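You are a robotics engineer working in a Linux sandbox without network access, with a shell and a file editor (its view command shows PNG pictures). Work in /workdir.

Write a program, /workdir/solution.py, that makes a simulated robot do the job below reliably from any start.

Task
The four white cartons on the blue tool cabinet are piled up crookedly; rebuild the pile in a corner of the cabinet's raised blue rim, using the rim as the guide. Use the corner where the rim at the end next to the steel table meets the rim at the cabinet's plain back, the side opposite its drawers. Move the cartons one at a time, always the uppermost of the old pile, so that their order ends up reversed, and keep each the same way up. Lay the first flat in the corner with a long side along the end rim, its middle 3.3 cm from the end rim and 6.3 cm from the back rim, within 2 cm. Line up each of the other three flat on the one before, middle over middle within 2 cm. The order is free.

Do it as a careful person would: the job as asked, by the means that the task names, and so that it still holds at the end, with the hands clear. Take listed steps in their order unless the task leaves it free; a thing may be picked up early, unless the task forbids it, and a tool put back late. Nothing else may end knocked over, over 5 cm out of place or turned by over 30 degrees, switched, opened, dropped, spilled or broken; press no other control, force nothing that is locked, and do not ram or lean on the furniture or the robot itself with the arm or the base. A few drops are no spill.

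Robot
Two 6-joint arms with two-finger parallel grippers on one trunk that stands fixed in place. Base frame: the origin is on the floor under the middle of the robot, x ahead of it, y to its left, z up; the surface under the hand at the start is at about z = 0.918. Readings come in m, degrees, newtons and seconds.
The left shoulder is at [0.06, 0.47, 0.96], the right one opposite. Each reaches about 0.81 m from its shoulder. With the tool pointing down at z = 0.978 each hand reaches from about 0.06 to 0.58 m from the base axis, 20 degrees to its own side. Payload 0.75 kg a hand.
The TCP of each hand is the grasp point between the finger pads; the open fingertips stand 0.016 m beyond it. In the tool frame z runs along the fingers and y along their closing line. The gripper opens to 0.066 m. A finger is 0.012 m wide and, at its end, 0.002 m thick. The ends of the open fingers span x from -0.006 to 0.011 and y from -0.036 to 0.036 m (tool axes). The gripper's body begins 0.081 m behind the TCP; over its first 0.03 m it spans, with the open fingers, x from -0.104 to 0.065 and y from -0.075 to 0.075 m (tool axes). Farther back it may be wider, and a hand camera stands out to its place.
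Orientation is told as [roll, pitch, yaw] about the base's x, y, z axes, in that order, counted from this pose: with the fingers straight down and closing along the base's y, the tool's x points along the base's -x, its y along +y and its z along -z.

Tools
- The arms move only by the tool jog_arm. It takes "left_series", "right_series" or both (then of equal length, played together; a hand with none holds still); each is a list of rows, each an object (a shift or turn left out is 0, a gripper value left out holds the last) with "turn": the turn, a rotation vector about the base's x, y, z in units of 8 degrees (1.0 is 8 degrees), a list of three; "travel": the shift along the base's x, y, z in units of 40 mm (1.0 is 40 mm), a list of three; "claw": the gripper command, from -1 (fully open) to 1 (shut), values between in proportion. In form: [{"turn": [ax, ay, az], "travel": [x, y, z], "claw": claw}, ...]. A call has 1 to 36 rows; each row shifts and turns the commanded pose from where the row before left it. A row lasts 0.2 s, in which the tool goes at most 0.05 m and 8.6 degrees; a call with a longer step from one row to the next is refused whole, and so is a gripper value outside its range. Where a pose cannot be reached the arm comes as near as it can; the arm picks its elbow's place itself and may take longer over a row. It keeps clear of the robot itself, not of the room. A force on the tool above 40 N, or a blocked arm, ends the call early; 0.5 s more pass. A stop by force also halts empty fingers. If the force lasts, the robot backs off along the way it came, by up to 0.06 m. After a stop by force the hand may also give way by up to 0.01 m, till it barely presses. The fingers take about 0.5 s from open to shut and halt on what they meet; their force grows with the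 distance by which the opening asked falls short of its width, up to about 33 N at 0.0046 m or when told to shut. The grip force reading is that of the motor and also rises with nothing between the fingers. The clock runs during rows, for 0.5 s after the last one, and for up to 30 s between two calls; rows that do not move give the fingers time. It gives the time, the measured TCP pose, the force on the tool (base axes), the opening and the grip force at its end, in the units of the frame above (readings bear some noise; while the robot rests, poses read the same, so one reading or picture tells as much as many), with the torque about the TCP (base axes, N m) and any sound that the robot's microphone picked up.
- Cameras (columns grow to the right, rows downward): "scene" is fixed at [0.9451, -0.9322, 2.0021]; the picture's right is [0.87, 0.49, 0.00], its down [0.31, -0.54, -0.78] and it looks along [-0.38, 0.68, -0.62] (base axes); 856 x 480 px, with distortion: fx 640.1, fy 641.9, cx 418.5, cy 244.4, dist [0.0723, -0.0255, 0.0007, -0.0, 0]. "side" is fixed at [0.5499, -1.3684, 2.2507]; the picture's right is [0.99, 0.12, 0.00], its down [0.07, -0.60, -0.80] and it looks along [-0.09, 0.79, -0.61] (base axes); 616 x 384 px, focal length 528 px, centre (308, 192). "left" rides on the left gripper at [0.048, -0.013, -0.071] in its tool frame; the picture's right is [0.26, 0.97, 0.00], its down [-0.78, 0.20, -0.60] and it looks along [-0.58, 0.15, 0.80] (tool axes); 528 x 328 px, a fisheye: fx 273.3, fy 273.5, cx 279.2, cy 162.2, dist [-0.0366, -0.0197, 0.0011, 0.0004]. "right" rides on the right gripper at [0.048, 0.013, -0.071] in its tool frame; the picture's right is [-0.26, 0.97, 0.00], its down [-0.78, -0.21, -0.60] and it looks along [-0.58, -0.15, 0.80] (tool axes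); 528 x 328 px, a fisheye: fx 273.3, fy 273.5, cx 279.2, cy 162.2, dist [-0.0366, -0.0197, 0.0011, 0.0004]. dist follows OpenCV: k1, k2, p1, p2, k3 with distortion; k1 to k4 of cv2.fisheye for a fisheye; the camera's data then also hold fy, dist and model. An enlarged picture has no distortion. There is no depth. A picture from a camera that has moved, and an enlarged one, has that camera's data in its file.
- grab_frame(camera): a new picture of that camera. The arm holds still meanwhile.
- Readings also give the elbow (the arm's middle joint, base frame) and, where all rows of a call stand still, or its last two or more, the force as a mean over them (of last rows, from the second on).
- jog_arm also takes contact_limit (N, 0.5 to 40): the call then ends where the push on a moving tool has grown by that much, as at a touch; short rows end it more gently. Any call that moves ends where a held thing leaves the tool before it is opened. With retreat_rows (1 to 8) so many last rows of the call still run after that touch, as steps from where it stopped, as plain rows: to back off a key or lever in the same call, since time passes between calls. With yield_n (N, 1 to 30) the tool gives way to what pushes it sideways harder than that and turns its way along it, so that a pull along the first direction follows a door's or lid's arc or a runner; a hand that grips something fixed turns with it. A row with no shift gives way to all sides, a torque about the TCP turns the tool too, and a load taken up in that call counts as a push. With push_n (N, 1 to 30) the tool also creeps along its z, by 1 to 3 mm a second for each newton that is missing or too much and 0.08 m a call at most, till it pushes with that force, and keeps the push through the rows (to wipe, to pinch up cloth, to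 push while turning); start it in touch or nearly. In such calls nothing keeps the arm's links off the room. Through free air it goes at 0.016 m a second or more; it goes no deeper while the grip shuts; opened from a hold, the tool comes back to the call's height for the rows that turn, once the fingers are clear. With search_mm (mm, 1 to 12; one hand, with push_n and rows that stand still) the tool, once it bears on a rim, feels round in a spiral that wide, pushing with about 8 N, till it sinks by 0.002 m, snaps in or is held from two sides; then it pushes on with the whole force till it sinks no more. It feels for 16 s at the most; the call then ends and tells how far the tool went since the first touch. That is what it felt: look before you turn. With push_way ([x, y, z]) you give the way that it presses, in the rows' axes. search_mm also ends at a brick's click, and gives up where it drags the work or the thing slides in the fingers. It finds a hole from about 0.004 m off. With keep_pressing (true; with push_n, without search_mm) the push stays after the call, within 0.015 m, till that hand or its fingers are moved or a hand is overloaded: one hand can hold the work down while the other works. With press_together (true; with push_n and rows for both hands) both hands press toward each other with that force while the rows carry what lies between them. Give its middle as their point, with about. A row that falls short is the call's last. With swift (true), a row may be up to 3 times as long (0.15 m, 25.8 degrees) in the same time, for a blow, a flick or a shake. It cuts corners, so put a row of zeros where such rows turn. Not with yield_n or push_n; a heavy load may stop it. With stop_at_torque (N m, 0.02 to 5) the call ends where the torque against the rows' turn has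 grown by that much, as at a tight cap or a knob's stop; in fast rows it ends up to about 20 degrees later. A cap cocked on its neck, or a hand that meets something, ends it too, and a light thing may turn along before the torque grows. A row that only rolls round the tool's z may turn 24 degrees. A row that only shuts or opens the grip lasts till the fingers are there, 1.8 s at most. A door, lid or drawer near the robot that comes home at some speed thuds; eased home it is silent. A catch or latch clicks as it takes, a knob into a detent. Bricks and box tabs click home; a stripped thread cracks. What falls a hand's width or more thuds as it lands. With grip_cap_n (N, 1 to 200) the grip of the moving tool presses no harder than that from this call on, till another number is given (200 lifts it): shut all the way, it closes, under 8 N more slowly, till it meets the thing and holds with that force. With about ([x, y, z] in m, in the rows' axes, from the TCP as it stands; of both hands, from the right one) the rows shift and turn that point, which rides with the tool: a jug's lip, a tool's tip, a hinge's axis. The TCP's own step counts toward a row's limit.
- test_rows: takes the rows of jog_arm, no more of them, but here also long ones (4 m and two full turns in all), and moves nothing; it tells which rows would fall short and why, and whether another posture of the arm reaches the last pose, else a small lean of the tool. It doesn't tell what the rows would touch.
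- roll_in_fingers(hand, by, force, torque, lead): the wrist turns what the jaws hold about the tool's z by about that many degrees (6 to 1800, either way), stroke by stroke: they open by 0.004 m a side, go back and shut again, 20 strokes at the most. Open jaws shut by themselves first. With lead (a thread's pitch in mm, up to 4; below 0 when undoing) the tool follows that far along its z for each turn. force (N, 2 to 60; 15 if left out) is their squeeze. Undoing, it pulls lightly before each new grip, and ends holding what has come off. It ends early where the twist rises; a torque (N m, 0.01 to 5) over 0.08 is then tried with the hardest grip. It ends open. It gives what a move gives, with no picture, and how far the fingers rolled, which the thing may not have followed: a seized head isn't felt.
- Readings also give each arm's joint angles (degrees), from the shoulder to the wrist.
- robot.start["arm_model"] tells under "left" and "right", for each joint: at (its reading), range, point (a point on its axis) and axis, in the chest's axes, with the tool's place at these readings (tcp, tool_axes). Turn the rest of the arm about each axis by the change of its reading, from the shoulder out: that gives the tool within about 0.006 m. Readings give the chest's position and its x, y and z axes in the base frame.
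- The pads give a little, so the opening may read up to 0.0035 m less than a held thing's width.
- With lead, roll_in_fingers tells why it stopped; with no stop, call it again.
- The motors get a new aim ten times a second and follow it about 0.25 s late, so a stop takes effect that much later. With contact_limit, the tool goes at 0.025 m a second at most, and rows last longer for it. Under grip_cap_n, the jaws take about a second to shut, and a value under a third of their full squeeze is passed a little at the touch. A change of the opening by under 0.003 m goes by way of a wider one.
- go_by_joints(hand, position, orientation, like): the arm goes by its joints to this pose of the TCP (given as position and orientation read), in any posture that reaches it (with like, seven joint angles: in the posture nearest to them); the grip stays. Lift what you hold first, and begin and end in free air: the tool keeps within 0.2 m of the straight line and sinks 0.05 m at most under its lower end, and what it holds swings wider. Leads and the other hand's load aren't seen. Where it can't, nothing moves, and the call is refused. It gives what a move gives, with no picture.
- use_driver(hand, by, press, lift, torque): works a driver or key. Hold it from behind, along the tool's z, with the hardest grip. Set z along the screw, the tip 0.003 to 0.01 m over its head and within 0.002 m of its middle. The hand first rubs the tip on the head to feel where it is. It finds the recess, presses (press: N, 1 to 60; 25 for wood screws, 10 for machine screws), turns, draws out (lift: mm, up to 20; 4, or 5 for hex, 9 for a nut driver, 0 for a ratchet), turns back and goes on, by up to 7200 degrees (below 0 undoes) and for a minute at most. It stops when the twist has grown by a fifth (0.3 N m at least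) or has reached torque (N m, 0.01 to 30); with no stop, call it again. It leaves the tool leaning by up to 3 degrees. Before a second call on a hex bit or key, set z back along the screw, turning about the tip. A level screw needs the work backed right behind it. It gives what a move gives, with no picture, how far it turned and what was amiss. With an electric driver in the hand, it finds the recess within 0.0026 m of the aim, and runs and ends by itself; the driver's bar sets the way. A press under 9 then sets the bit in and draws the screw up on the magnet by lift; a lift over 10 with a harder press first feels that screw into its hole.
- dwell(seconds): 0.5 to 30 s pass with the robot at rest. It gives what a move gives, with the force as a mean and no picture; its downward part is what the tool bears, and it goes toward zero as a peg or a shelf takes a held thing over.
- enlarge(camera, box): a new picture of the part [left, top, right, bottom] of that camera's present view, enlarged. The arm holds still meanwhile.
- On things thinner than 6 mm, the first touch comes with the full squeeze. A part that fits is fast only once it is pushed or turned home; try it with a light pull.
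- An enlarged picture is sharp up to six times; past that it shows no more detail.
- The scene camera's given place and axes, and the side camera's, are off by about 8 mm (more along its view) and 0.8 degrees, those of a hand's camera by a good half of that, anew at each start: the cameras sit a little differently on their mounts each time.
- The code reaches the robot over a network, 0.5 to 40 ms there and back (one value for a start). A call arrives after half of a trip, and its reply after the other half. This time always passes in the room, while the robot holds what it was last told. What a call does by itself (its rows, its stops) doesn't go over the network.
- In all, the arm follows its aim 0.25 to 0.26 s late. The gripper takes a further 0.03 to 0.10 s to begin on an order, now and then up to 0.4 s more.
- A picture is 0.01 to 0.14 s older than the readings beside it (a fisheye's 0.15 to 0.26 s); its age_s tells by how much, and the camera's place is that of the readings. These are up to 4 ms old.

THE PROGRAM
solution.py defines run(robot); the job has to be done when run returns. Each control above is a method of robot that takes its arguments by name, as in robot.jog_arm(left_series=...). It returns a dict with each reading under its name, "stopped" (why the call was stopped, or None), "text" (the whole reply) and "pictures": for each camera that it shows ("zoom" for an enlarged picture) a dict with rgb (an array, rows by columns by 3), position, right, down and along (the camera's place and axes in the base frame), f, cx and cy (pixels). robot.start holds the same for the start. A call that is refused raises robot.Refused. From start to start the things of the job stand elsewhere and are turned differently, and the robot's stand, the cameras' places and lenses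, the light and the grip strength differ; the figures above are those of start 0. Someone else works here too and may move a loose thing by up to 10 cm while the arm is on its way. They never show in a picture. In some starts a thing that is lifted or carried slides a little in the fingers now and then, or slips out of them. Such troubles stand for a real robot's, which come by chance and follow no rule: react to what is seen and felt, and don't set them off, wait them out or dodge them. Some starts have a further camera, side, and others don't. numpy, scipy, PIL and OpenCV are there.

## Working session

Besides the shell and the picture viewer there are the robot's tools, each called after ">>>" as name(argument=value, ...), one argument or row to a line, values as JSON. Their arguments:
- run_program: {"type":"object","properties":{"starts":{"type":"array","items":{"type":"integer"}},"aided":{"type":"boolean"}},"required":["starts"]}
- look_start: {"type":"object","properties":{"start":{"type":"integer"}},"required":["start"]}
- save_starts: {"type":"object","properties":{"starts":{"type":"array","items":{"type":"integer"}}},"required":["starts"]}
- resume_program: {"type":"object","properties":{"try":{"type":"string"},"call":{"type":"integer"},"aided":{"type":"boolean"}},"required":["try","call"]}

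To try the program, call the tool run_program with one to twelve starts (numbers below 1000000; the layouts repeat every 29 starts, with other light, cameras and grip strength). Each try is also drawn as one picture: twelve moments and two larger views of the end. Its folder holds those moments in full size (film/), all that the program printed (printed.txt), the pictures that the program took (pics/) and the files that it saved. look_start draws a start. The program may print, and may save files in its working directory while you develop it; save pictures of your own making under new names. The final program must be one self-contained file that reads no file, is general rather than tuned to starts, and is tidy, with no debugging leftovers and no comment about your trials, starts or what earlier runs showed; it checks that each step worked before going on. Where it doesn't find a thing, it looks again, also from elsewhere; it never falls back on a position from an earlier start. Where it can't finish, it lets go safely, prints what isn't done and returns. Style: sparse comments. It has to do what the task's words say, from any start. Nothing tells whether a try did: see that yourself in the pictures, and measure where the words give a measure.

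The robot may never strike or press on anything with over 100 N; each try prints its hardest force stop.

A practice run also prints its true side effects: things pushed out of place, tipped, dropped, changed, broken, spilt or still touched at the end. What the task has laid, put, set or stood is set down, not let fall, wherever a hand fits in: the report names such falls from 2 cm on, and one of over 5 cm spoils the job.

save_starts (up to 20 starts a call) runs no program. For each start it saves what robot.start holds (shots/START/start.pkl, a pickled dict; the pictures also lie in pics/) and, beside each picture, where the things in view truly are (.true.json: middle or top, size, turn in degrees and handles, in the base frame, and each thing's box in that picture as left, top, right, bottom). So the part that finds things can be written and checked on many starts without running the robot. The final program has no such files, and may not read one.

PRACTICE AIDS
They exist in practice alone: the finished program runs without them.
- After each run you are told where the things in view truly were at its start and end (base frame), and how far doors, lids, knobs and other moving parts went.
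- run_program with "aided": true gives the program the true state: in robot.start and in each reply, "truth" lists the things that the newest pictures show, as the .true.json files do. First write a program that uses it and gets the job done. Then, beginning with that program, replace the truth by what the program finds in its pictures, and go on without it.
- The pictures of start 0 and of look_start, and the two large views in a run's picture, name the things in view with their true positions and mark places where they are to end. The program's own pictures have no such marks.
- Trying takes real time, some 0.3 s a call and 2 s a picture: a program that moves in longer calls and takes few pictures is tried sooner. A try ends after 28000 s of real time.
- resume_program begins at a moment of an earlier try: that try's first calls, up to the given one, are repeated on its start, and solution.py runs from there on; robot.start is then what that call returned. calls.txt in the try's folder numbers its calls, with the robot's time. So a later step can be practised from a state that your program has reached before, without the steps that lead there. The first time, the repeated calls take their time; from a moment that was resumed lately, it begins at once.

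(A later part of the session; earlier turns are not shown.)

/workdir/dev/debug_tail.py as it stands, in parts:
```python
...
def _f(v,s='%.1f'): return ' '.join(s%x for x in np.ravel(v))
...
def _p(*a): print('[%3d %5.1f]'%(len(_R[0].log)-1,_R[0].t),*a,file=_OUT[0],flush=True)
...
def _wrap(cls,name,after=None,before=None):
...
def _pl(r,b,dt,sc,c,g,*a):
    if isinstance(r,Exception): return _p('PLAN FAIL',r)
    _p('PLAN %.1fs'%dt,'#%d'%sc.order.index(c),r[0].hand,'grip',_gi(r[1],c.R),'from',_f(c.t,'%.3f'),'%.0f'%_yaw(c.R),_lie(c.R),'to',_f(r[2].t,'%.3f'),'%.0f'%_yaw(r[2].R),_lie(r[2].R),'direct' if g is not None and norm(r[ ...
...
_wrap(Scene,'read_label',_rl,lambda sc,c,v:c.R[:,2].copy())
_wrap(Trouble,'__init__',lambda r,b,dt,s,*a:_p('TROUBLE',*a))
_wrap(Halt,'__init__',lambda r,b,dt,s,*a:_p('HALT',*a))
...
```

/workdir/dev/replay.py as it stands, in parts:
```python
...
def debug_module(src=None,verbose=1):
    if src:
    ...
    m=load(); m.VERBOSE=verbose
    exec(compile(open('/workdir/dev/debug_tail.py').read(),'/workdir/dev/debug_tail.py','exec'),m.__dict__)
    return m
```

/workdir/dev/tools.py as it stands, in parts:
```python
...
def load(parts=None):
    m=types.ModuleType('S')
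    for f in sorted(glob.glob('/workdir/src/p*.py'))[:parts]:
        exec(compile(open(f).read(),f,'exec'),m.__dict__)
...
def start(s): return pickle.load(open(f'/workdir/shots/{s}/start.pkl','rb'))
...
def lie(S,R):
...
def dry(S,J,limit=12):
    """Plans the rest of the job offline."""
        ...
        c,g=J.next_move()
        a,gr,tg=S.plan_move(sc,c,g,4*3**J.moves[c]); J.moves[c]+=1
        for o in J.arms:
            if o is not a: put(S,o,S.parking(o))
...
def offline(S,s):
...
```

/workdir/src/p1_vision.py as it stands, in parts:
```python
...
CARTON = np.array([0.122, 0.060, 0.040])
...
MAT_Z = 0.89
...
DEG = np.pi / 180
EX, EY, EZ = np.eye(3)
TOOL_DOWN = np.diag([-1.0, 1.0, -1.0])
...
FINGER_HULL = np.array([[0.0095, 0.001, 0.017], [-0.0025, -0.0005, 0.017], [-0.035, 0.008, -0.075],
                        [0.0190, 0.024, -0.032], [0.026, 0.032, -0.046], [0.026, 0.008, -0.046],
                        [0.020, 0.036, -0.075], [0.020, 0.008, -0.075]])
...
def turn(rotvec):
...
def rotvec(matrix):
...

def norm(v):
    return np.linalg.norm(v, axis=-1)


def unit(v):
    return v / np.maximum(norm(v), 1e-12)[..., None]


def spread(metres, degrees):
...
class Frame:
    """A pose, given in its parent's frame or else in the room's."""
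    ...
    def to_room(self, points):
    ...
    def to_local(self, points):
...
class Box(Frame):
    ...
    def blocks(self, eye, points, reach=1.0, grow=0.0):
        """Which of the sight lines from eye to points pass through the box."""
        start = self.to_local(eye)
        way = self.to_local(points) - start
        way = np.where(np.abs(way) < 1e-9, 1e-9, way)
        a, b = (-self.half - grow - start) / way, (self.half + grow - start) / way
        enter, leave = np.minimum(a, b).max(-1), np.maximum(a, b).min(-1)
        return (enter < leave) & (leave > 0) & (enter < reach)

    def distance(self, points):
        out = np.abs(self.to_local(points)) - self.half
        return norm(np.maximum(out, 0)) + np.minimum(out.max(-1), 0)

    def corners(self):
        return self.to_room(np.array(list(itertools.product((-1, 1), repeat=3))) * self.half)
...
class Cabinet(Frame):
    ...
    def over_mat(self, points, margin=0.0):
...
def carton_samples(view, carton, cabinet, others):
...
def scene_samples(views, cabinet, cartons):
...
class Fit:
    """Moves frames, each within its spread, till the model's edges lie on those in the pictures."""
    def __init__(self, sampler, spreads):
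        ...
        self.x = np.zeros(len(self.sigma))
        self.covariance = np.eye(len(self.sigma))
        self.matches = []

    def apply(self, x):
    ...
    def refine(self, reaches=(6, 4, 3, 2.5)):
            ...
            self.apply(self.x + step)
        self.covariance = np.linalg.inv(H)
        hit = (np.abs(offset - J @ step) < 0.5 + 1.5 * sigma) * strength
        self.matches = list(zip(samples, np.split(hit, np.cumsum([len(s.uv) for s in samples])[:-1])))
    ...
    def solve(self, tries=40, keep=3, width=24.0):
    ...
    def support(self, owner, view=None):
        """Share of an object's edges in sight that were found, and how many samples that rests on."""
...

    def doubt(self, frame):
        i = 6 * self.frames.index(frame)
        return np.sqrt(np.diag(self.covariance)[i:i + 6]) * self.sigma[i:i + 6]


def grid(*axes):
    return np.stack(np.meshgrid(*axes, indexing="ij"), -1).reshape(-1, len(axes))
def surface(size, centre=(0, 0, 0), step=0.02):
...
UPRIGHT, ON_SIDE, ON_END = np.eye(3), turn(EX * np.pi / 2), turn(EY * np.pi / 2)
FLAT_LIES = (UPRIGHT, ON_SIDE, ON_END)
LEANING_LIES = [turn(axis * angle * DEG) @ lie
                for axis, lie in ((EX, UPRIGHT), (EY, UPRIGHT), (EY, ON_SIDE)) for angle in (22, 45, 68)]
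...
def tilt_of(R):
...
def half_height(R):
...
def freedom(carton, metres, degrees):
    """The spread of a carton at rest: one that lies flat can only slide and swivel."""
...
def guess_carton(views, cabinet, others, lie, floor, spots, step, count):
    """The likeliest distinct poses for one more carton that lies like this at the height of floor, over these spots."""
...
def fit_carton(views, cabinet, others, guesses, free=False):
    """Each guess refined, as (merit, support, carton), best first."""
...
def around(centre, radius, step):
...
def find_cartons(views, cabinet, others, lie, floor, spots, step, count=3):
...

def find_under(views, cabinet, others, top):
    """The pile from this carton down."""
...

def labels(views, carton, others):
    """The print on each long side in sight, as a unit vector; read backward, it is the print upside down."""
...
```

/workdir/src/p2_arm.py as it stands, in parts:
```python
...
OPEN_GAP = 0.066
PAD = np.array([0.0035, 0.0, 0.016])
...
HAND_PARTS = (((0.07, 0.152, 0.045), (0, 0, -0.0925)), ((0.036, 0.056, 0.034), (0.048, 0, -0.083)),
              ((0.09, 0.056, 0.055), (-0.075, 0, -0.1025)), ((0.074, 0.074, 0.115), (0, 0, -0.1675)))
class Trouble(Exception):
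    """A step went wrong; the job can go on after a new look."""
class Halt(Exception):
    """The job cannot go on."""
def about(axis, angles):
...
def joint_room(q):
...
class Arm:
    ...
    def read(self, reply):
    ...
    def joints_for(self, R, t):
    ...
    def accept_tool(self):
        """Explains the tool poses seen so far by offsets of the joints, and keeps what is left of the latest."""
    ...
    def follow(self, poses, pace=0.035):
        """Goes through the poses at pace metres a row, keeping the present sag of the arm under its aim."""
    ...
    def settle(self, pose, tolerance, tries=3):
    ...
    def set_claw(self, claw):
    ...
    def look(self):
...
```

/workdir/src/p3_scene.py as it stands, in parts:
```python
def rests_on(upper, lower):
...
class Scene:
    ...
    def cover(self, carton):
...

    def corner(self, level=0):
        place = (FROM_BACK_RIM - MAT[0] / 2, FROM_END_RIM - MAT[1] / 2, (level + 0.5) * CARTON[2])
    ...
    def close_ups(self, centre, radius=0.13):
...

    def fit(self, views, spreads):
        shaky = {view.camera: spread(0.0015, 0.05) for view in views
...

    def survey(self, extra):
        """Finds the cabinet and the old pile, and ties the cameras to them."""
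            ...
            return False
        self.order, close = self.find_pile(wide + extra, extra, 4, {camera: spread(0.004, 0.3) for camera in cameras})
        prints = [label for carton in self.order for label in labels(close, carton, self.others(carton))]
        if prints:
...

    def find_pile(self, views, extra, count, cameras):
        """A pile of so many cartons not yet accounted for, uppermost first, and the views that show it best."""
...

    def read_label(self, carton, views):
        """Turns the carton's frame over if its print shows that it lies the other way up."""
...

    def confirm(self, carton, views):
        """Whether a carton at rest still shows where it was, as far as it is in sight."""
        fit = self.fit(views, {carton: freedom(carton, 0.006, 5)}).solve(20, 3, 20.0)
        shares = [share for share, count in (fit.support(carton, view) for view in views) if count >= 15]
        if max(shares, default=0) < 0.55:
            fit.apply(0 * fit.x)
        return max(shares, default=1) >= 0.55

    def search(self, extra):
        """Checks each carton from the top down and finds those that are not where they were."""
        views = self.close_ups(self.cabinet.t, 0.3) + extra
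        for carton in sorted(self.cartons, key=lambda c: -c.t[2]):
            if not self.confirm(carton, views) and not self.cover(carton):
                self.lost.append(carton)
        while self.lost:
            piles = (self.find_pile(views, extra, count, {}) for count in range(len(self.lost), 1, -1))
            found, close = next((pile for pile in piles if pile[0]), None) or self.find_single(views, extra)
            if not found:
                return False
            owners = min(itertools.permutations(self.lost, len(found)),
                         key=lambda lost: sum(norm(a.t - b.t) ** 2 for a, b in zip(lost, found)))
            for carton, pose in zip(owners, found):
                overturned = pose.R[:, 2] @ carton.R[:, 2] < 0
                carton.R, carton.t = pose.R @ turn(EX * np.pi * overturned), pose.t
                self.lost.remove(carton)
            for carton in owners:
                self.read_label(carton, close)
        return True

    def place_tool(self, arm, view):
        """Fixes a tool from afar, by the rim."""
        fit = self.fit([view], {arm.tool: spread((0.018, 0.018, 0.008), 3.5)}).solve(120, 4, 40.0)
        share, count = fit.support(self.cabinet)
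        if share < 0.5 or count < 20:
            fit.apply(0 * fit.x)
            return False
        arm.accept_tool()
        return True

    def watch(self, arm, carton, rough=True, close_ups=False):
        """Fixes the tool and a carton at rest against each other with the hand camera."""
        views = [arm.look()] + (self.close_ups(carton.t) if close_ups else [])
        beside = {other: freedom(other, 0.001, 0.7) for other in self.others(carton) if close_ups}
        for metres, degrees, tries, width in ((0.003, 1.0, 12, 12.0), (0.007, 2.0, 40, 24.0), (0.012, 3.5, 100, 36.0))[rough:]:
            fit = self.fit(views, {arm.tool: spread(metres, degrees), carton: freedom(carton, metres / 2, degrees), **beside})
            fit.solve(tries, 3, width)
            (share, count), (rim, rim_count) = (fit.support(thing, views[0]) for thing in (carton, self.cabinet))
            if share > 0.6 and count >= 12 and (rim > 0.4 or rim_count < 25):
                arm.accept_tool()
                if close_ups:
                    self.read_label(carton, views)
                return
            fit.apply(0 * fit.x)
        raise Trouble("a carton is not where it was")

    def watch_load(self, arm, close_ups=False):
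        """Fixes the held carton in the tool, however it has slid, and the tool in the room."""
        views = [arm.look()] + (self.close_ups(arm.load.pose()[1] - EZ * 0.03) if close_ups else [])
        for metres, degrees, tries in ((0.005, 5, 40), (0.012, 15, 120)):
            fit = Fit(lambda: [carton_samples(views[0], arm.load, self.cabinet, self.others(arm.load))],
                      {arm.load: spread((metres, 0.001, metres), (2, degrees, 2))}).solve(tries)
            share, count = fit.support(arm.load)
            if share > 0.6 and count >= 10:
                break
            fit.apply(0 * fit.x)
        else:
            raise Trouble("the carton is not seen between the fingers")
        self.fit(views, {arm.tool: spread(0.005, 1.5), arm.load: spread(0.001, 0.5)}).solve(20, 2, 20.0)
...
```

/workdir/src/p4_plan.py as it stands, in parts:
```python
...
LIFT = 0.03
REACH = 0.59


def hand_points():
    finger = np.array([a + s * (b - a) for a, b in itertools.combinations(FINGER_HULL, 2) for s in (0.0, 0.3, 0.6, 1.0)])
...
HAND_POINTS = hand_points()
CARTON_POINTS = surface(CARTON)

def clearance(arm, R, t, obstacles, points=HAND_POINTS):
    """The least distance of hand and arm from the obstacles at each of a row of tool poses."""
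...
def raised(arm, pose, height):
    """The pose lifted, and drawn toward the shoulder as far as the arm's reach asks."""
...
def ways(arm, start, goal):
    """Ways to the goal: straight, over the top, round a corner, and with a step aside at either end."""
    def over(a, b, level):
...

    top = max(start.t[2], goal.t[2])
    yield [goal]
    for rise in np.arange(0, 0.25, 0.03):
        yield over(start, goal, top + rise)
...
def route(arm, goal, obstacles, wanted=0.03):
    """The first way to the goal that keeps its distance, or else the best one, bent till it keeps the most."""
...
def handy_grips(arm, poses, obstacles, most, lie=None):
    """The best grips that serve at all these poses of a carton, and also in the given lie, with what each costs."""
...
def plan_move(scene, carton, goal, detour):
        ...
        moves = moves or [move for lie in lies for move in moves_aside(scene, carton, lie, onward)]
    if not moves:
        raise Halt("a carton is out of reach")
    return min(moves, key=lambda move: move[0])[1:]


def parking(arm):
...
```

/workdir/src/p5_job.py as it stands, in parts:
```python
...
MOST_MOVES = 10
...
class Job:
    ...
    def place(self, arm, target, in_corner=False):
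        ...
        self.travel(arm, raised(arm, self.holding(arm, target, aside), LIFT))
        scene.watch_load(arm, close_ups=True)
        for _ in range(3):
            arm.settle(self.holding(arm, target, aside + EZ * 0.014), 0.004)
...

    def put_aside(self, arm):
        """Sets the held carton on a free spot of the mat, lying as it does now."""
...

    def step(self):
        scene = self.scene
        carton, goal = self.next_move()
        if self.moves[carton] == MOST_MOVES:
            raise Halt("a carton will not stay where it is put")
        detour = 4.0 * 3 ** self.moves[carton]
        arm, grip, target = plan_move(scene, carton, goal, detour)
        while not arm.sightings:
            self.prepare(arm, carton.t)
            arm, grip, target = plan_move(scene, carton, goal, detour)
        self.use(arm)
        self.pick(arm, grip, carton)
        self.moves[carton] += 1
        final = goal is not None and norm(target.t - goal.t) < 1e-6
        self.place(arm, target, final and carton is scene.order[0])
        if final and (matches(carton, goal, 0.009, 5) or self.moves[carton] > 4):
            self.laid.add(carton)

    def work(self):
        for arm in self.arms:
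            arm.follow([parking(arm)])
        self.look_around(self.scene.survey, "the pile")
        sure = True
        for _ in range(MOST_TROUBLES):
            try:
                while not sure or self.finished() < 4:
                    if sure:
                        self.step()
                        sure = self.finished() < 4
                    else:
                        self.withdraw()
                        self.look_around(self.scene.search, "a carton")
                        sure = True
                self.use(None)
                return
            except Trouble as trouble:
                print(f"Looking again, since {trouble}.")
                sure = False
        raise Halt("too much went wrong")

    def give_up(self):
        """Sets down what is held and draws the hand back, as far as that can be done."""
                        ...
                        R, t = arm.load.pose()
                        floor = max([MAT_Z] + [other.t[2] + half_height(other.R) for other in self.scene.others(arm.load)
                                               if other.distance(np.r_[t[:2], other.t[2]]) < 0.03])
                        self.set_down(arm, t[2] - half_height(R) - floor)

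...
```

```bash
cd /workdir; cp -r src src_v2; python3 - <<'E'
def sub(f,old,new,cnt=1):
    s=open(f).read(); assert s.count(old)>=1,(f,old); open(f,'w').write(s.replace(old,new) if cnt==0 else s.replace(old,new,cnt))
def between(f,a,b,new):
    s=open(f).read(); i=s.index(a); j=s.index(b,i) if b else len(s); open(f,'w').write(s[:i]+new+s[j:])
v='src/p1_vision.py'
sub(v,'''def norm(v):
    return np.linalg.norm(v, axis=-1)
''','''def norm(v):
    return np.sqrt(np.einsum("...i,...i", v, v))


def largest(v):
    return np.maximum(np.maximum(v[..., 0], v[..., 1]), v[..., 2])
''')
between(v,'        start = self.to_local(eye)\n','    def corners(self)','''        start = self.to_local(eye)
        per_metre = 1 / (self.to_local(points) - start + 1e-12)
        middle, half = -start * per_metre, (self.half + grow) * np.abs(per_metre)
        enter, leave = largest(middle - half), -largest(-middle - half)
        return (enter < leave) & (leave > 0) & (enter < reach)

    def distance(self, points):
        out = np.abs(self.to_local(points)) - self.half
        return norm(np.maximum(out, 0)) + np.minimum(largest(out), 0)

''')
between(v,'def find_under(','def labels(','''def find_under(views, cabinet, others, top, count):
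    """A pile of so many cartons from this one down."""
    pile = [top] + [Box(CARTON, top.R, top.t - EZ * CARTON[2] * i) for i in range(1, count)]
    for i in 2 * list(range(1, count)):
        found = find_cartons(views, cabinet, others + pile[:i] + pile[i + 1:], UPRIGHT, pile[i].t[2] - CARTON[2] / 2,
                             around(top.t, 0.02, 0.004), 0.004, 4)
        pile[i] = max([(0.0, 0.0, pile[i]), *found], key=lambda f: f[0] - (norm(f[2].t[:2] - top.t[:2]) / 0.018) ** 4)[2]
    return pile


def take_pose(carton, seen):
    """Moves a carton to where one was seen, by the least turn that looks the same."""
    alike = (seen.R * signs for signs in ((1, 1, 1), (1, -1, -1), (-1, 1, -1), (-1, -1, 1)))
    carton.R, carton.t = max(alike, key=lambda R: (R * carton.R).sum()), seen.t.copy()


''')
sub(v,'''def grid(*axes):''','''def widening(fits, quality):
    """Tries (fit, tries, width) one after another till the quality is good; leaves the best in place and gives its quality."""
    outcomes = []
    for fit, tries, width in fits:
        outcomes.append((quality(fit.solve(tries, 3, width)), len(outcomes), fit, fit.x))
        fit.apply(0 * fit.x)
        if outcomes[-1][0] > 0.85:
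            break
    best, _, fit, x = max(outcomes, key=lambda outcome: outcome[0] - 0.05 * outcome[1])
    if best > 0.6:
        fit.apply(x)
    return best > 0.6


def grid(*axes):''')
sub(v,'''    def doubt(self, frame):
        i = 6 * self.frames.index(frame)
        return np.sqrt(np.diag(self.covariance)[i:i + 6]) * self.sigma[i:i + 6]
''','''    def shows(self, owner, views, least, unseen):
        """The best support among the views that hold at least so many of an object's samples."""
        return max((share for share, count in (self.support(owner, view) for view in views) if count >= least), default=unseen)
''')
sub(v,"        self.covariance = np.eye(len(self.sigma))\n","")
sub(v,"        self.covariance = np.linalg.inv(H)\n","")
sub(v,'''    """Tries (fit, tries, width) one after another till the quality is good; leaves the best in place and gives its quality."""''','''    """Tries one (fit, tries, width) after another till the quality is good; keeps the best if that will do."""''')

c='src/p3_scene.py'
sub(c,'''    def corner(self, level=0):''','''    def floor_under(self, carton):
        t = carton.pose()[1]
        return max([MAT_Z] + [other.t[2] + half_height(other.R) for other in self.others(carton)
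                              if other.t[2] < t[2] and other.distance(np.r_[t[:2], other.t[2]]) < 0.01])

    def corner(self, level=0):''')
between(c,'    def fit(self, views, spreads):','    def survey(','''    def fit(self, views, spreads, more=()):
        shaky = {view.camera: spread(0.0015, 0.05) for view in views
                 if any(view.camera.parent is wide.camera for wide in self.wide.values())}
        return Fit(lambda: scene_samples(views, self.cabinet, [*self.cartons, *more]), {**shaky, **spreads})

''')
between(c,'        self.order, close = self.find_pile(','        prints =','''        place = (UPRIGHT, MAT_Z + 3 * CARTON[2], around(self.cabinet.t, 0.4, 0.01))
        pile, close = self.find_more(wide + extra, extra, [place], 4, {camera: spread(0.004, 0.3) for camera in cameras})
        self.order = pile if len(pile) == 4 else []
''')
between(c,'    def find_pile(','    def read_label(','''    def find_more(self, views, extra, places, most, cameras):
        """The unknown carton that shows best at these places (lie, floor, spots), those under it, and close views."""
        known = self.cartons
        found = sorted((outcome for place in places for outcome in find_cartons(views, self.cabinet, known, *place, 0.01, 3)),
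                       key=lambda outcome: -outcome[0])
        for _ in range(2):
            if not found or found[0][1] < 0.3:
                break
            centre = found[0][2].t
            guesses = [carton for _, _, carton in found if norm(carton.t - centre) < 0.07][:8]
            found = [outcome for outcome in found if norm(outcome[2].t - centre) >= 0.07]
            close = self.close_ups(centre - EZ * (centre[2] - self.floor_under(guesses[0])) / 2) + extra
            fits = fit_carton(close, self.cabinet, known, [guess for guess in guesses if tilt_of(guess.R) < DEG])
            if known:
                fits += [(merit - 2 - 0.1 * abs(merit), share, carton)
                         for merit, share, carton in fit_carton(close, self.cabinet, known, guesses, free=True)]
            top = max(fits, key=lambda outcome: outcome[0])[2]
            self.fit(views + close, {top: freedom(top, 0.004, 3), **cameras}, [top]).solve(12, 2, 12.0)
            count = 1 + round((top.t[2] - half_height(top.R) - self.floor_under(top)) / CARTON[2])
            pile = find_under(close, self.cabinet, known, top, min(count, most) if tilt_of(top.R) < DEG else 1)
            final = self.fit(views + close, {**{carton: freedom(carton, 0.003, 2) for carton in pile}, **cameras}, pile).refine()
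            if final.shows(top, close, 20, 0) > 0.65 and np.mean([final.support(carton)[0] for carton in pile]) > 0.5:
                return pile, close
        return [], []

    def likely_places(self):
        """Where lost cartons may lie: any way on the mat, flat on another, or piled on each other."""
        floors = [(MAT_Z, around(self.cabinet.t, 0.4, 0.01))]
        leaning = [(lie, *floors[0]) for lie in LEANING_LIES]
        floors += [(top.t[2] + half_height(top.R), around(top.t, 0.06, 0.01)) for top in self.cartons if not self.cover(top)]
        return (leaning + [(lie, *floor) for floor in floors for lie in FLAT_LIES]
                + [(UPRIGHT, z + i * CARTON[2], spots) for z, spots in floors for i in range(1, len(self.lost))])

''')
between(c,'    def confirm(','    def place_tool(','''    def confirm(self, carton, views):
        """Whether a carton at rest shows at or near its place, as far as it is in sight; brings the place up to date."""
        before = Frame(carton.R, carton.t)
        if tilt_of(carton.R) < DEG and not self.cover(carton):
            others = self.others(carton)
            guesses = guess_carton(views, self.cabinet, others, carton.R, carton.t[2] - half_height(carton.R),
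                                   around(carton.t, 0.035, 0.005), 0.005, 3)
            fits = fit_carton(views, self.cabinet, others, [carton, *guesses])
            take_pose(carton, max(fits, key=lambda f: f[0] - norm(f[2].t - before.t) / 0.005)[2])
        fit = self.fit(views, {carton: freedom(carton, 0.004, 3)}).solve(12, 2, 12.0)
        if fit.shows(carton, views, 15, 0) < 0.65:
            carton.R, carton.t = before.R, before.t
        return fit.shows(carton, views, 15, 1) >= 0.65

    def search(self, extra):
        """Finds the lost cartons and checks the others from the top down; those that have gone are lost in turn."""
        views = self.close_ups(self.cabinet.t, 0.3) + extra
        last, close = {}, []
        for checking in (True, False):
            while self.lost:
                found, near = self.find_more(views, extra, self.likely_places(), len(self.lost), {})
                if not found:
                    break
                close += near
                for seen in found:
                    carton = self.lost.pop()
                    last.setdefault(carton, Frame(carton.R, carton.t))
                    carton.R, carton.t = seen.R, seen.t
            known = sorted(self.cartons, key=lambda c: -c.t[2]) if checking else []
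            for carton in known:
                if not self.confirm(carton, views + close) and not self.cover(carton):
                    self.lost.append(carton)
        found = [Frame(carton.R, carton.t) for carton in last if carton not in self.lost]
        last.update({carton: Frame(carton.R, carton.t) for carton in self.lost if carton not in last})
        owners = min(itertools.permutations(last, len(found)),
                     key=lambda owners: sum(norm(last[a].t - b.t) ** 2 for a, b in zip(owners, found)))
        self.lost = [carton for carton in last if carton not in owners]
        for carton, pose in last.items():
            carton.R, carton.t = pose.R, pose.t
        for carton, seen in zip(owners, found):
            take_pose(carton, seen)
        for carton in owners:
            self.read_label(carton, close)
        return not self.lost

''')
between(c,'    def watch(self',None,'''    def watch(self, arm, carton, rough=True, close_ups=False):
        """Fixes the tool and a carton at rest against each other with the hand camera."""
        views = [arm.look()] + (self.close_ups(carton.t) if close_ups else [])
        beside = {other: freedom(other, 0.001, 0.7) for other in self.others(carton) if close_ups}
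        fits = ((self.fit(views, {arm.tool: spread(*tool), carton: freedom(carton, *own), **beside}), tries, width)
                for tool, own, tries, width in (((0.003, 1), (0.0015, 1), 12, 12.0), ((0.006, 2), (0.003, 2), 40, 24.0),
                                                ((0.009, 3), (0.012, 8), 100, 36.0))[rough:])
        if not widening(fits, lambda fit: min(fit.shows(carton, views[:1], 12, 0), 0.1 + fit.shows(carton, views[1:], 25, 1),
                                              0.15 + fit.shows(self.cabinet, views[:1], 25, 1))):
            raise Trouble("a carton is not where it was")
        arm.accept_tool()
        if close_ups:
            self.read_label(carton, views)

    def watch_load(self, arm, close_ups=False):
        """Fixes the held carton in the tool, however it has slid, and the tool in the room."""
        carton = arm.load
        views = [arm.look()] + (self.close_ups(carton.pose()[1] - EZ * 0.03) if close_ups else [])
        fits = ((Fit(lambda: [carton_samples(views[0], carton, self.cabinet, self.others(carton))],
                     {carton: spread((metres, 0.001, metres), (2, degrees, 2))}), tries, 24.0)
                for metres, degrees, tries in ((0.005, 5, 40), (0.012, 15, 120)))
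        if not widening(fits, lambda fit: fit.shows(carton, views[:1], 10, 0)):
            raise Trouble("the carton is not seen between the fingers")
        fits = ((self.fit(views, {arm.tool: spread(metres, degrees), carton: spread(0.001, 0.5)}), tries, width)
                for metres, degrees, tries, width in ((0.005, 1.5, 20, 20.0), (0.012, 3, 80, 36.0)))
        if widening(fits, lambda fit: 0.1 + min(fit.shows(carton, views[1:], 25, 1), fit.shows(self.cabinet, views[:1], 25, 1))):
            arm.accept_tool()
''')

p='src/p4_plan.py'
between(p,'def hand_points():','CARTON_POINTS','''def hand_points(gap):
    finger = np.array([a + s * (b - a) for a, b in itertools.combinations(FINGER_HULL, 2) for s in (0.0, 0.3, 0.6, 1.0)])
    finger = np.unique(finger + EY * gap / 2, axis=0)
    return np.concatenate([finger, finger * [1, -1, 1], *(surface(*part) for part in HAND_PARTS)])


HAND_POINTS = hand_points(OPEN_GAP)
''')
sub(p,'REACH = 0.59\n','REACH = 0.59\nPUSH_GAP = 0.014\n')
sub(p,'''    """Ways to the goal: straight, over the top, round a corner, and with a step aside at either end."""''','''    """Ways to the goal: straight, sloping, over the top, round a corner, and with a step aside at either end."""''')
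sub(p,'''    top = max(start.t[2], goal.t[2])
    yield [goal]
''','''    low, high = sorted((start, goal), key=lambda pose: pose.t[2])
    top = high.t[2]
    yield [goal]
    for share, rise in grid((0.25, 0.4, 0.55, 0.7), (0.0, 0.015)):
        R = turn(share * rotvec(low.R @ high.R.T)) @ high.R
        yield [raised(arm, Frame(R, high.t + share * (low.t - high.t) * [1, 1, 0]), rise), goal]
''')
sub(p,'''    if not moves:
        raise Halt("a carton is out of reach")
    return min(moves, key=lambda move: move[0])[1:]
''','''    return min(moves, key=lambda move: move[0])[1:] if moves else None


def strokes(scene, arm, carton, way):
    """Rows of tool poses that come down behind the carton and push it by way, each with its cost."""
    along = unit(way)
    reach = np.max((carton.t - carton.corners()) @ along)
    heading, pitch, lean, aside = grid(np.arctan2(along[1], along[0]) + np.array([0, np.pi]), np.arange(-30, 61, 10) * DEG,
                                       np.arange(-30, 31, 10) * DEG, (0, -0.007, 0.007)).T
    R = about(EZ, heading) @ about(EX, lean) @ about(EY, -pitch) @ TOOL_DOWN
    touch = np.r_[carton.t[:2], MAT_Z + 0.021] - reach * along + np.outer(aside, np.cross(EZ, along)) - R @ PAD
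    steps = [-0.02 * along + 0.07 * EZ, -0.02 * along, way / 2, way, way - 0.015 * along, way - 0.02 * along + 0.07 * EZ]
    cost = ((pitch / DEG - 15) / 40) ** 2 + (lean / (15 * DEG)) ** 2 + (aside / 0.005) ** 2
    free, obstacles, points = np.arange(len(R)), scene.obstacles(carton), hand_points(PUSH_GAP)
    for i, step in enumerate(steps):
        free = free[joint_room(arm.joints_for(R[free], touch[free] + step)) > 0]
        if len(free):
            clear = clearance(arm, R[free], touch[free] + step, obstacles + [carton] * (i < 2), HAND_POINTS if i in (0, 5) else points)
            cost[free] += (0.015 / np.maximum(clear, 0.001)) ** 2
            free = free[clear > 0.007]
    return [(cost[j], [Frame(R[j], touch[j] + step) for step in steps]) for j in free]


def plan_push(scene, carton):
    """The arm, the stroke and the shift that push a carton out of a spot too tight for a grip."""
    obstacles, pushes = scene.obstacles(carton), []
    outline = carton.to_room(CARTON_POINTS)
    along = unit(carton.R[:, 0] * [1, 1, 0])
    for sign in (-1, 1):
        for length in np.arange(0.01, 0.2, 0.01):
            way = sign * length * along
            if not scene.cabinet.over_mat(outline + way, 0.004).all() or any(
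                    other.distance(outline + way).min() < min(other.distance(outline).min() - 0.004, 0.003)
                    for other in scene.others(carton)):
                break
            short = Box(CARTON, carton.R, carton.t + 0.8 * way)
            if any(min(handy_grips(arm, [short], obstacles, 1)[1], default=np.inf) < 6 for arm in scene.arms):
                pushes += [(cost + length / 0.05, arm, poses, way) for arm in scene.arms
                           for cost, poses in strokes(scene, arm, carton, way)]
                break
    if not pushes:
        raise Halt("a carton is out of reach")
    return min(pushes, key=lambda push: push[0])[1:]
''')
E
cat dev/t_tumble.py
```

```text
"""Offline planning for a carton dropped anywhere in any flat lie."""
from dev.tools import *
import time
S=load(); rng=np.random.default_rng(int(sys.argv[1]))
for n in range(int(sys.argv[2])):
    s=int(rng.integers(29)); J=offline(S,s); sc=J.scene; k=int(rng.choice([0,0,1,2,3]))
    for i in range(k): g=sc.corner(i); sc.order[i].R,sc.order[i].t=g.R,g.t; J.laid.add(sc.order[i])
    c=sc.order[k]; a,b=c.t.copy(),sc.corner().t
    while True:
        L=[S.UPRIGHT,S.turn(S.EX*np.pi),S.ON_SIDE,S.ON_SIDE.T,S.ON_END][rng.integers(5)]
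        c.R=S.turn(S.EZ*rng.normal()*.6)@L; c.t=a+(b-a)*rng.uniform(-.1,.9)+rng.normal(size=3)*.05; c.t[2]=S.MAT_Z+S.half_height(L)
        P=c.to_room(S.CARTON_POINTS)
        if sc.cabinet.over_mat(P).all() and min(o.distance(P).min() for o in sc.others(c))>0.002: break
    gap=min(o.distance(P).min() for o in sc.others(c))
    head='%2d k%d %s (%.2f %.2f) yaw %4.0f gap %3.0f'%(s,k,lie(S,c.R),*c.t[:2],np.degrees(np.arctan2(c.R[1,0],c.R[0,0])),gap*1000)
    J.finished0=J.finished; J.finished=lambda: 4 if c in J.laid else J.finished0()
    t0=time.time(); print(head,' '.join(dry(S,J,6)),'%.0fs'%(time.time()-t0),flush=True)
```

```bash
cd /workdir; wc -l src/*.py; diff <(cat src_v2/p5_job.py) src/p5_job.py && echo same5; grep -n "def plan_push\|def strokes\|def widening\|def find_more\|def likely_places\|def take_pose" src/*.py; ./build; ./py -c "import solution"
```

```text
  610 src/p1_vision.py
  223 src/p2_arm.py
  211 src/p3_scene.py
  312 src/p4_plan.py
  248 src/p5_job.py
 1604 total
same5
src/p1_vision.py:446:def widening(fits, quality):
src/p1_vision.py:595:def take_pose(carton, seen):
src/p3_scene.py:90:    def find_more(self, views, extra, places, most, cameras):
src/p3_scene.py:115:    def likely_places(self):
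src/p4_plan.py:254:def strokes(scene, arm, carton, way):
src/p4_plan.py:274:def plan_push(scene, carton):
1604 solution.py
```

```bash
cd /workdir; cat > dev/ed.py <<'E'
def sub(f,old,new,cnt=1):
    f='/workdir/'+f; s=open(f).read(); assert s.count(old)>=1,(f,old); open(f,'w').write(s.replace(old,new) if cnt==0 else s.replace(old,new,cnt))
def between(f,a,b,new):
    f='/workdir/'+f; s=open(f).read(); i=s.index(a); j=s.index(b,i) if b else len(s); open(f,'w').write(s[:i]+new+s[j:])
V,A,C,P,J=['src/p%s.py'%x for x in ('1_vision','2_arm','3_scene','4_plan','5_job')]
E
cat > /tmp/e.py <<'E'
from dev.ed import *
between(J,'    def step(self):','    def give_up(self):','''    def step(self):
        """Takes the next carton a step on; tells whether the one to move after that shows where it should."""
        scene = self.scene
        carton, goal = self.next_move()
        if self.moves[carton] == MOST_MOVES:
            raise Halt("a carton will not stay where it is put")
        move = plan_move(scene, carton, goal, 4.0 * 3 ** self.moves[carton])
        arm, *plan = move or plan_push(scene, carton)
        if not arm.sightings:
            self.prepare(arm, carton.t)
            return True
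        self.use(arm)
        if move is None:
            self.moves[carton] += 1
            self.push(arm, carton, *plan)
            return False
        grip, target = plan
        self.pick(arm, grip, carton)
        self.moves[carton] += 1
        final = goal is not None and norm(target.t - goal.t) < 1e-6
        self.place(arm, target, final and carton is scene.order[0])
        if final and (matches(carton, goal, 0.009, 5) or self.moves[carton] > 4):
            self.laid.add(carton)
        if self.finished() == 4:
            return False
        following = self.next_move()[0]
        return following is carton or scene.confirm(following, scene.close_ups(following.t))

    def work(self):
        for arm in self.arms:
            arm.follow([parking(arm)])
        self.look_around(self.scene.survey, "the pile")
        sure = True
        for _ in range(MOST_TROUBLES):
            try:
                while not sure or self.finished() < 4:
                    if sure:
                        sure = self.step()
                    else:
                        self.withdraw()
                        self.look_around(self.scene.search, "a carton")
                        sure = True
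                self.use(None)
                return
            except Trouble as trouble:
                print(f"Looking again, since {trouble}.")
                sure = False
        raise Halt("too much went wrong")

''')
sub(J,'''                        floor = max([MAT_Z] + [other.t[2] + half_height(other.R) for other in self.scene.others(arm.load)
                                               if other.distance(np.r_[t[:2], other.t[2]]) < 0.03])
                        self.set_down(arm, t[2] - half_height(R) - floor)''','''                        self.set_down(arm, t[2] - half_height(R) - self.scene.floor_under(arm.load))''')
sub(J,'''    def put_aside(self, arm):''','''    def push(self, arm, carton, poses, way):
        self.travel(arm, poses[0])
        before = carton.t.copy()
        with contextlib.suppress(Trouble):
            self.scene.watch(arm, carton)
        poses = [Frame(pose.R, pose.t + carton.t - before) for pose in poses]
        arm.set_claw(1 - 2 * PUSH_GAP / OPEN_GAP)
        arm.settle(poses[0], 0.004)
        arm.follow(poses[1:2], 0.012)
        arm.settle(poses[1], 0.004)
        arm.follow(poses[2:4], 0.008)
        carton.t = carton.t + way
        self.scene.lost.append(carton)
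        arm.follow(poses[4:], 0.015)

    def put_aside(self, arm):''')
sub(J,'''        scene.watch_load(arm, close_ups=True)
        for _ in range(3):''','''        scene.watch_load(arm, close_ups=True, bases=[other for other in scene.others(carton) if rests_on(target, other)])
        for _ in range(3):''')
sub(C,'''    def watch_load(self, arm, close_ups=False):
        """Fixes the held carton in the tool, however it has slid, and the tool in the room."""''','''    def watch_load(self, arm, close_ups=False, bases=()):
        """Fixes the held carton in the tool, however it has slid, and the tool in the room; the bases must still show."""''')
sub(C,'''            arm.accept_tool()
''','''            arm.accept_tool()
''')
s=open('/workdir/'+C).read()
s+='''        if bases:
            fit = self.fit(views, {arm.tool: spread(0, 0)}).refine((3, 2.5))
            if min(fit.shows(base, views, 30, 1) for base in bases) < 0.4:
                raise Trouble("the new pile is not where it was")
'''
open('/workdir/'+C,'w').write(s)
sub('dev/tools.py','''        a,gr,tg=S.plan_move(sc,c,g,4*3**J.moves[c]); J.moves[c]+=1
''','''        mv=S.plan_move(sc,c,g,4*3**J.moves[c]); J.moves[c]+=1
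        if mv is None:
            a,poses,way=S.plan_push(sc,c); S.route(a,poses[0],sc.obstacles()); c.t=c.t+way
            out.append('PUSH%s(%.0f,%.0f)'%(a.hand[0].upper(),*way[:2]*1000)); continue
        a,gr,tg=mv
''')
sub('dev/debug_tail.py',"    if isinstance(r,Exception): return _p('PLAN FAIL',r)","    if r is None or isinstance(r,Exception): return _p('PLAN FAIL %.1fs'%dt,r)")
sub('dev/debug_tail.py',"_wrap(Trouble,","_wrap(globals(),'plan_push',lambda r,b,dt,sc,c:isinstance(r,Exception) or _p('PUSH %.1fs'%dt,r[0].hand,_f(r[2]*1000)))\n_wrap(Trouble,")
E
./py /tmp/e.py
cat > dev/t_tight.py <<'E'
"""Offline planning for a carton dropped close beside a pile."""
from dev.tools import *
import time
S=load(); rng=np.random.default_rng(int(sys.argv[1]))
only=[int(x) for x in sys.argv[3:]]
for n in range(int(sys.argv[2])):
    s=int(rng.integers(29)); J=offline(S,s); sc=J.scene; k=int(rng.choice([0,1,2,3]))
    for i in range(k): g=sc.corner(i); sc.order[i].R,sc.order[i].t=g.R,g.t; J.laid.add(sc.order[i])
    c=sc.order[k]; a,b=c.t.copy(),sc.corner().t
    while True:
        L=[S.UPRIGHT,S.turn(S.EX*np.pi),S.ON_SIDE,S.ON_SIDE.T][rng.integers(4)]
        c.R=S.turn(S.EZ*rng.normal()*.25)@L; c.t=a+(b-a)*rng.uniform(0,1)+rng.normal(size=3)*.03; c.t[2]=S.MAT_Z+S.half_height(L)
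        P=c.to_room(S.CARTON_POINTS)
        if sc.cabinet.over_mat(P).all() and 0.02>min(o.distance(P).min() for o in sc.others(c))>0.000: break
    if only and n not in only: continue
    gap=min(o.distance(P).min() for o in sc.others(c))
    head='%d: %2d k%d %s (%.2f %.2f) yaw %4.0f gap %3.0f'%(n,s,k,lie(S,c.R),*c.t[:2],np.degrees(np.arctan2(c.R[1,0],c.R[0,0])),gap*1000)
    if only: print([o.t.round(3) for o in sc.order])
    J.finished0=J.finished; J.finished=lambda: 4 if c in J.laid else J.finished0()
    t0=time.time(); print(head,' '.join(dry(S,J,6)),'%.0fs'%(time.time()-t0),flush=True)
E
(timeout 550 ./py dev/t_tight.py 1 20 > /tmp/t1.txt 2>&1 &  timeout 550 ./py dev/t_tight.py 2 20 > /tmp/t2.txt 2>&1; wait); cat /tmp/t1.txt /tmp/t2.txt
```

```text
0: 13 k2 S (0.47 0.07) yaw   -2 gap   6 PUSHL(80,-3) L40/-20/0/15(42,82)>S L45/20/0/21(95,98)>E R-45/20/0/41(53,82); 7s
1:  9 k3 U (0.42 0.00) yaw   -4 gap   9 Halt('a carton is out of reach') 8s
2: 21 k3 S (0.45 0.04) yaw  -16 gap  17 L15/-40/-5/21(27,57)>S L55/20/0/21(104,65)>E L-40/20/0/41(114,53); 5s
3: 20 k2 S (0.44 0.01) yaw    8 gap   3 PUSHL(129,18) L50/10/-5/15(39,115)>E L-35/20/0/41(60,41); 10s
4: 14 k0 D (0.48 0.24) yaw    6 gap   1 L55/20/0/21(109,62)>E L-45/20/0/41(104,64); 3s
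5: 17 k0 S (0.42 0.02) yaw    4 gap   8 L45/20/0/21(65,106)>E L-45/20/0/41(109,79); 7s
6: 12 k2 U (0.46 0.09) yaw    8 gap   4 L10/10/0/21(47,47); 0s
7: 17 k1 U (0.36 0.11) yaw   -8 gap   8 L15/20/0/15(84,59); 0s
8:  1 k3 U (0.45 0.01) yaw   -5 gap  14 Halt('a carton is out of reach') 8s
9:  7 k1 S (0.45 0.18) yaw   13 gap  15 L45/20/0/21(92,91)>E L-45/20/0/41(100,76); 4s
10: 27 k0 U (0.42 -0.02) yaw  -35 gap   2 R15/0/5/21(36,46); 2s
11: 18 k1 U (0.42 -0.11) yaw  -17 gap   1 R10/10/0/21(48,72); 0s
12: 24 k3 D (0.43 0.02) yaw    5 gap  19 L15/-40/-5/21(31,56)>D L45/20/0/21(78,68)>E R-45/20/0/41(48,77); 7s
13: 11 k2 S (0.55 -0.01) yaw    7 gap  20 R35/40/0/15(36,46)>E L-45/20/0/41(112,56); 3s
14: 22 k2 S (0.43 0.03) yaw  -27 gap   9 L45/40/0/21(91,93)>E L-45/20/0/41(112,56); 3s
15: 24 k2 S (0.48 0.11) yaw  -12 gap   6 L-15/20/0/21(49,57)>S L45/20/0/21(89,66)>E L-35/20/0/41(113,41); 5s
16: 28 k0 D (0.48 -0.00) yaw  -19 gap   4 Halt('a carton is out of reach') 5s
17: 26 k3 S (0.46 -0.09) yaw   12 gap  14 R15/0/-5/21(51,53)>S R10/0/0/21(49,49)>S R10/0/0/21(49,49)>S R10/0/0/21(49,49)>S R10/0/0/21(49,49)>S R10/0/0/21(49,49)>S 11s
18:  8 k3 S (0.35 -0.04) yaw   18 gap  12 R0/40/0/15(32,36)>S L-15/-20/5/21(51,65)>E R-60/20/0/41(40,80); 7s
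19: 23 k2 S (0.46 0.03) yaw   -6 gap   2 L-15/30/5/15(29,83)>S L45/20/0/21(114,90)>E L-45/20/0/41(106,51); 4s
0: 24 k1 S (0.37 -0.00) yaw    3 gap  10 L35/-40/0/15(47,64)>S R50/20/0/21(47,54)>E L-40/20/0/41(73,43); 5s
1: 18 k1 S (0.37 -0.11) yaw    2 gap   5 R-15/-40/0/15(34,109)>E R-45/20/0/41(65,108); 1s
2:  3 k3 U (0.37 -0.04) yaw    6 gap   8 PUSHL(90,9) R20/-20/0/21(38,68); 8s
3:  8 k3 S (0.36 -0.06) yaw    1 gap   4 Halt('a carton is out of reach') 6s
4: 25 k3 U (0.39 -0.05) yaw   -5 gap   6 PUSHL(120,-9) R25/-20/0/21(34,71); 9s
5:  6 k3 S (0.43 0.00) yaw  -12 gap  15 L55/40/-5/15(84,103)>E L-35/20/-5/41(58,38); 3s
6: 15 k2 S (0.43 0.25) yaw  -18 gap  15 L45/20/0/21(120,102)>E L-45/20/0/41(115,97); 2s
7: 23 k2 S (0.43 0.04) yaw    2 gap   7 PUSHL(50,2) L25/-10/-5/15(43,87)>S L45/20/0/21(105,81)>E L-45/20/0/41(100,51); 9s
8: 15 k3 S (0.48 0.18) yaw    1 gap  15 L-15/-10/-5/21(32,126)>E L-40/20/0/41(67,94); 3s
9: 10 k1 S (0.38 -0.06) yaw  -12 gap   1 R35/-40/5/15(70,39)>S R45/20/0/21(76,75)>E R-45/20/0/41(53,98); 6s
10:  2 k1 U (0.45 0.01) yaw   10 gap   2 L-15/-30/5/15(42,85)>U L50/10/-5/21(107,36); 3s
11:  4 k3 S (0.48 -0.09) yaw   18 gap   7 Halt('a carton is out of reach') 3s
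12:  3 k3 S (0.38 -0.06) yaw  -11 gap   2 Halt('a carton is out of reach') 7s
13: 22 k1 S (0.38 0.06) yaw  -16 gap   5 L45/20/0/21(94,62)>E L-45/20/0/41(117,61); 3s
14:  6 k0 D (0.41 -0.00) yaw    4 gap  12 L60/30/0/21(65,58)>E L-35/20/0/41(89,44); 5s
15: 11 k0 S (0.38 -0.01) yaw   13 gap   8 L50/20/0/21(48,90)>E L-45/20/0/41(107,64); 5s
16:  4 k3 S (0.47 -0.10) yaw   11 gap   8 Halt('a carton is out of reach') 4s
17:  1 k3 U (0.45 0.00) yaw  -19 gap  10 L55/40/-5/15(89,40); 2s
18:  2 k1 S (0.46 -0.01) yaw   -5 gap   2 PUSHL(30,-3) L45/-30/0/15(30,72)>S L35/20/0/21(76,58)>E L-35/20/0/41(72,32); 8s
19:  9 k3 D (0.47 0.00) yaw    5 gap   7 Halt('a carton is out of reach') 6s
```

```bash
cd /workdir; cat > /tmp/e.py <<'E'
from dev.ed import *
between(P,'def strokes(','def plan_push(','''def strokes(scene, arm, carton, way):
    """Rows of tool poses that come down behind the carton and push it by way, each with its cost."""
    along = unit(way)
    reach = np.max((carton.t - carton.corners()) @ along)
    heading, pitch, lean, aside = grid(np.arange(-180, 180, 22.5) * DEG, np.arange(-30, 61, 15) * DEG,
                                       np.arange(-30, 31, 15) * DEG, (0, -0.008, 0.008)).T
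    R = about(EZ, np.arctan2(along[1], along[0]) + heading) @ about(EX, lean) @ about(EY, -pitch) @ TOOL_DOWN
    touch = np.r_[carton.t[:2], MAT_Z + 0.023] - reach * along + np.outer(aside, np.cross(EZ, along)) - R @ PAD
    steps = [-0.02 * along + 0.07 * EZ, -0.02 * along, way / 2, way, way - 0.015 * along, way - 0.02 * along + 0.07 * EZ]
    cost = ((pitch / DEG - 15) / 40) ** 2 + (lean / (20 * DEG)) ** 2 + (aside / 0.005) ** 2 + 4 * np.sin(heading) ** 2
    free = np.flatnonzero(np.min([joint_room(arm.joints_for(R, touch + step)) for step in steps], 0) > 0)
    for i, step in enumerate(steps):
        obstacles = scene.obstacles(None if i < 2 else carton)
        clear = clearance(arm, R[free], touch[free] + step, obstacles, hand_points(PUSH_GAP))
        cost[free] += (0.015 / np.maximum(clear, 0.001)) ** 2
        free = free[clear > 0.007]
    return [(cost[j], [Frame(R[j], touch[j] + step) for step in steps]) for j in free]


''')
E
./py /tmp/e.py
cat >> dev/t_tight.py <<'E'
    if only:
        os_=S.strokes
        def st(sc,a,c,w):
            r=os_(sc,a,c,w); print('   strokes',a.hand,w.round(3),len(r)); return r
        S.strokes=st
        try: S.plan_push(sc,c)
        except S.Halt: pass
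        S.strokes=os_
E
(timeout 550 ./py dev/t_tight.py 1 20 1 8 16 17 > /tmp/t1.txt 2>&1 &  timeout 550 ./py dev/t_tight.py 2 20 3 11 12 16 19 > /tmp/t2.txt 2>&1; wait); cat /tmp/t1.txt /tmp/t2.txt | sed 's/array//g'
```

```text
[([ 0.392, -0.068,  0.91 ]), ([ 0.392, -0.068,  0.95 ]), ([ 0.392, -0.068,  0.99 ]), ([0.421, 0.003, 0.91 ])]
1:  9 k3 U (0.42 0.00) yaw   -4 gap   9 Halt('a carton is out of reach') 10s
[([ 0.392, -0.068,  0.91 ]), ([ 0.392, -0.068,  0.95 ]), ([ 0.392, -0.068,  0.99 ]), ([0.446, 0.007, 0.91 ])]
8:  1 k3 U (0.45 0.01) yaw   -5 gap  14 Halt('a carton is out of reach') 9s
[([ 0.482, -0.003,  0.91 ]), ([0.485, 0.084, 0.99 ]), ([0.496, 0.079, 0.95 ]), ([0.49 , 0.079, 0.91 ])]
16: 28 k0 D (0.48 -0.00) yaw  -19 gap   4 Halt('a carton is out of reach') 5s
   strokes left [-0.057  0.02  -0.   ] 0
   strokes right [-0.057  0.02  -0.   ] 0
[([ 0.342, -0.168,  0.91 ]), ([ 0.342, -0.168,  0.95 ]), ([ 0.342, -0.168,  0.99 ]), ([ 0.46 , -0.092,  0.92 ])]
17: 26 k3 S (0.46 -0.09) yaw   12 gap  14 R15/0/-5/21(51,53)>S R10/0/0/21(49,49)>S R10/0/0/21(49,49)>S R10/0/0/21(49,49)>S R10/0/0/21(49,49)>S R10/0/0/21(49,49)>S 10s
   strokes left [-0.009 -0.005 -0.   ] 62
   strokes right [-0.009 -0.005 -0.   ] 0
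   strokes left [0.009 0.005 0.   ] 69
   strokes right [0.009 0.005 0.   ] 79
[([ 0.342, -0.118,  0.91 ]), ([ 0.342, -0.118,  0.95 ]), ([ 0.342, -0.118,  0.99 ]), ([ 0.359, -0.063,  0.92 ])]
3:  8 k3 S (0.36 -0.06) yaw    1 gap   4 PUSHL(110,1) R15/-30/5/21(35,40)>S L30/10/-5/21(57,96)>E R-45/20/0/41(58,89); 12s
   strokes left [0.01 0.   0.  ] 0
   strokes right [0.01 0.   0.  ] 0
[([ 0.442, -0.168,  0.91 ]), ([ 0.442, -0.168,  0.95 ]), ([ 0.442, -0.168,  0.99 ]), ([ 0.477, -0.093,  0.92 ])]
11:  4 k3 S (0.48 -0.09) yaw   18 gap   7 PUSHL(86,28) R35/-20/0/21(38,43)>S R30/10/5/21(50,29)>E R-60/20/0/41(38,77); 8s
   strokes left [0.01 0.   0.  ] 0
   strokes right [0.01 0.   0.  ] 0
[([ 0.342, -0.118,  0.91 ]), ([ 0.342, -0.118,  0.95 ]), ([ 0.342, -0.118,  0.99 ]), ([ 0.383, -0.064,  0.92 ])]
12:  3 k3 S (0.38 -0.06) yaw  -11 gap   2 PUSHL(69,-13) R10/-10/-5/15(30,30)>S L45/20/0/21(89,83)>E R-45/20/0/41(58,89); 14s
   strokes left [0.01 0.   0.  ] 0
   strokes right [0.01 0.   0.  ] 0
[([ 0.442, -0.168,  0.91 ]), ([ 0.442, -0.168,  0.95 ]), ([ 0.442, -0.168,  0.99 ]), ([ 0.47 , -0.099,  0.92 ])]
16:  4 k3 S (0.47 -0.10) yaw   11 gap   8 PUSHL(98,19) R30/-10/0/15(32,43)>S R35/20/-5/21(54,44)>E R-45/20/0/41(48,89); 7s
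   strokes left [0.01 0.   0.  ] 0
   strokes right [0.01 0.   0.  ] 0
[([ 0.392, -0.068,  0.91 ]), ([ 0.392, -0.068,  0.95 ]), ([ 0.392, -0.068,  0.99 ]), ([0.466, 0.004, 0.91 ])]
19:  9 k3 D (0.47 0.00) yaw    5 gap   7 Halt('a carton is out of reach') 7s
```

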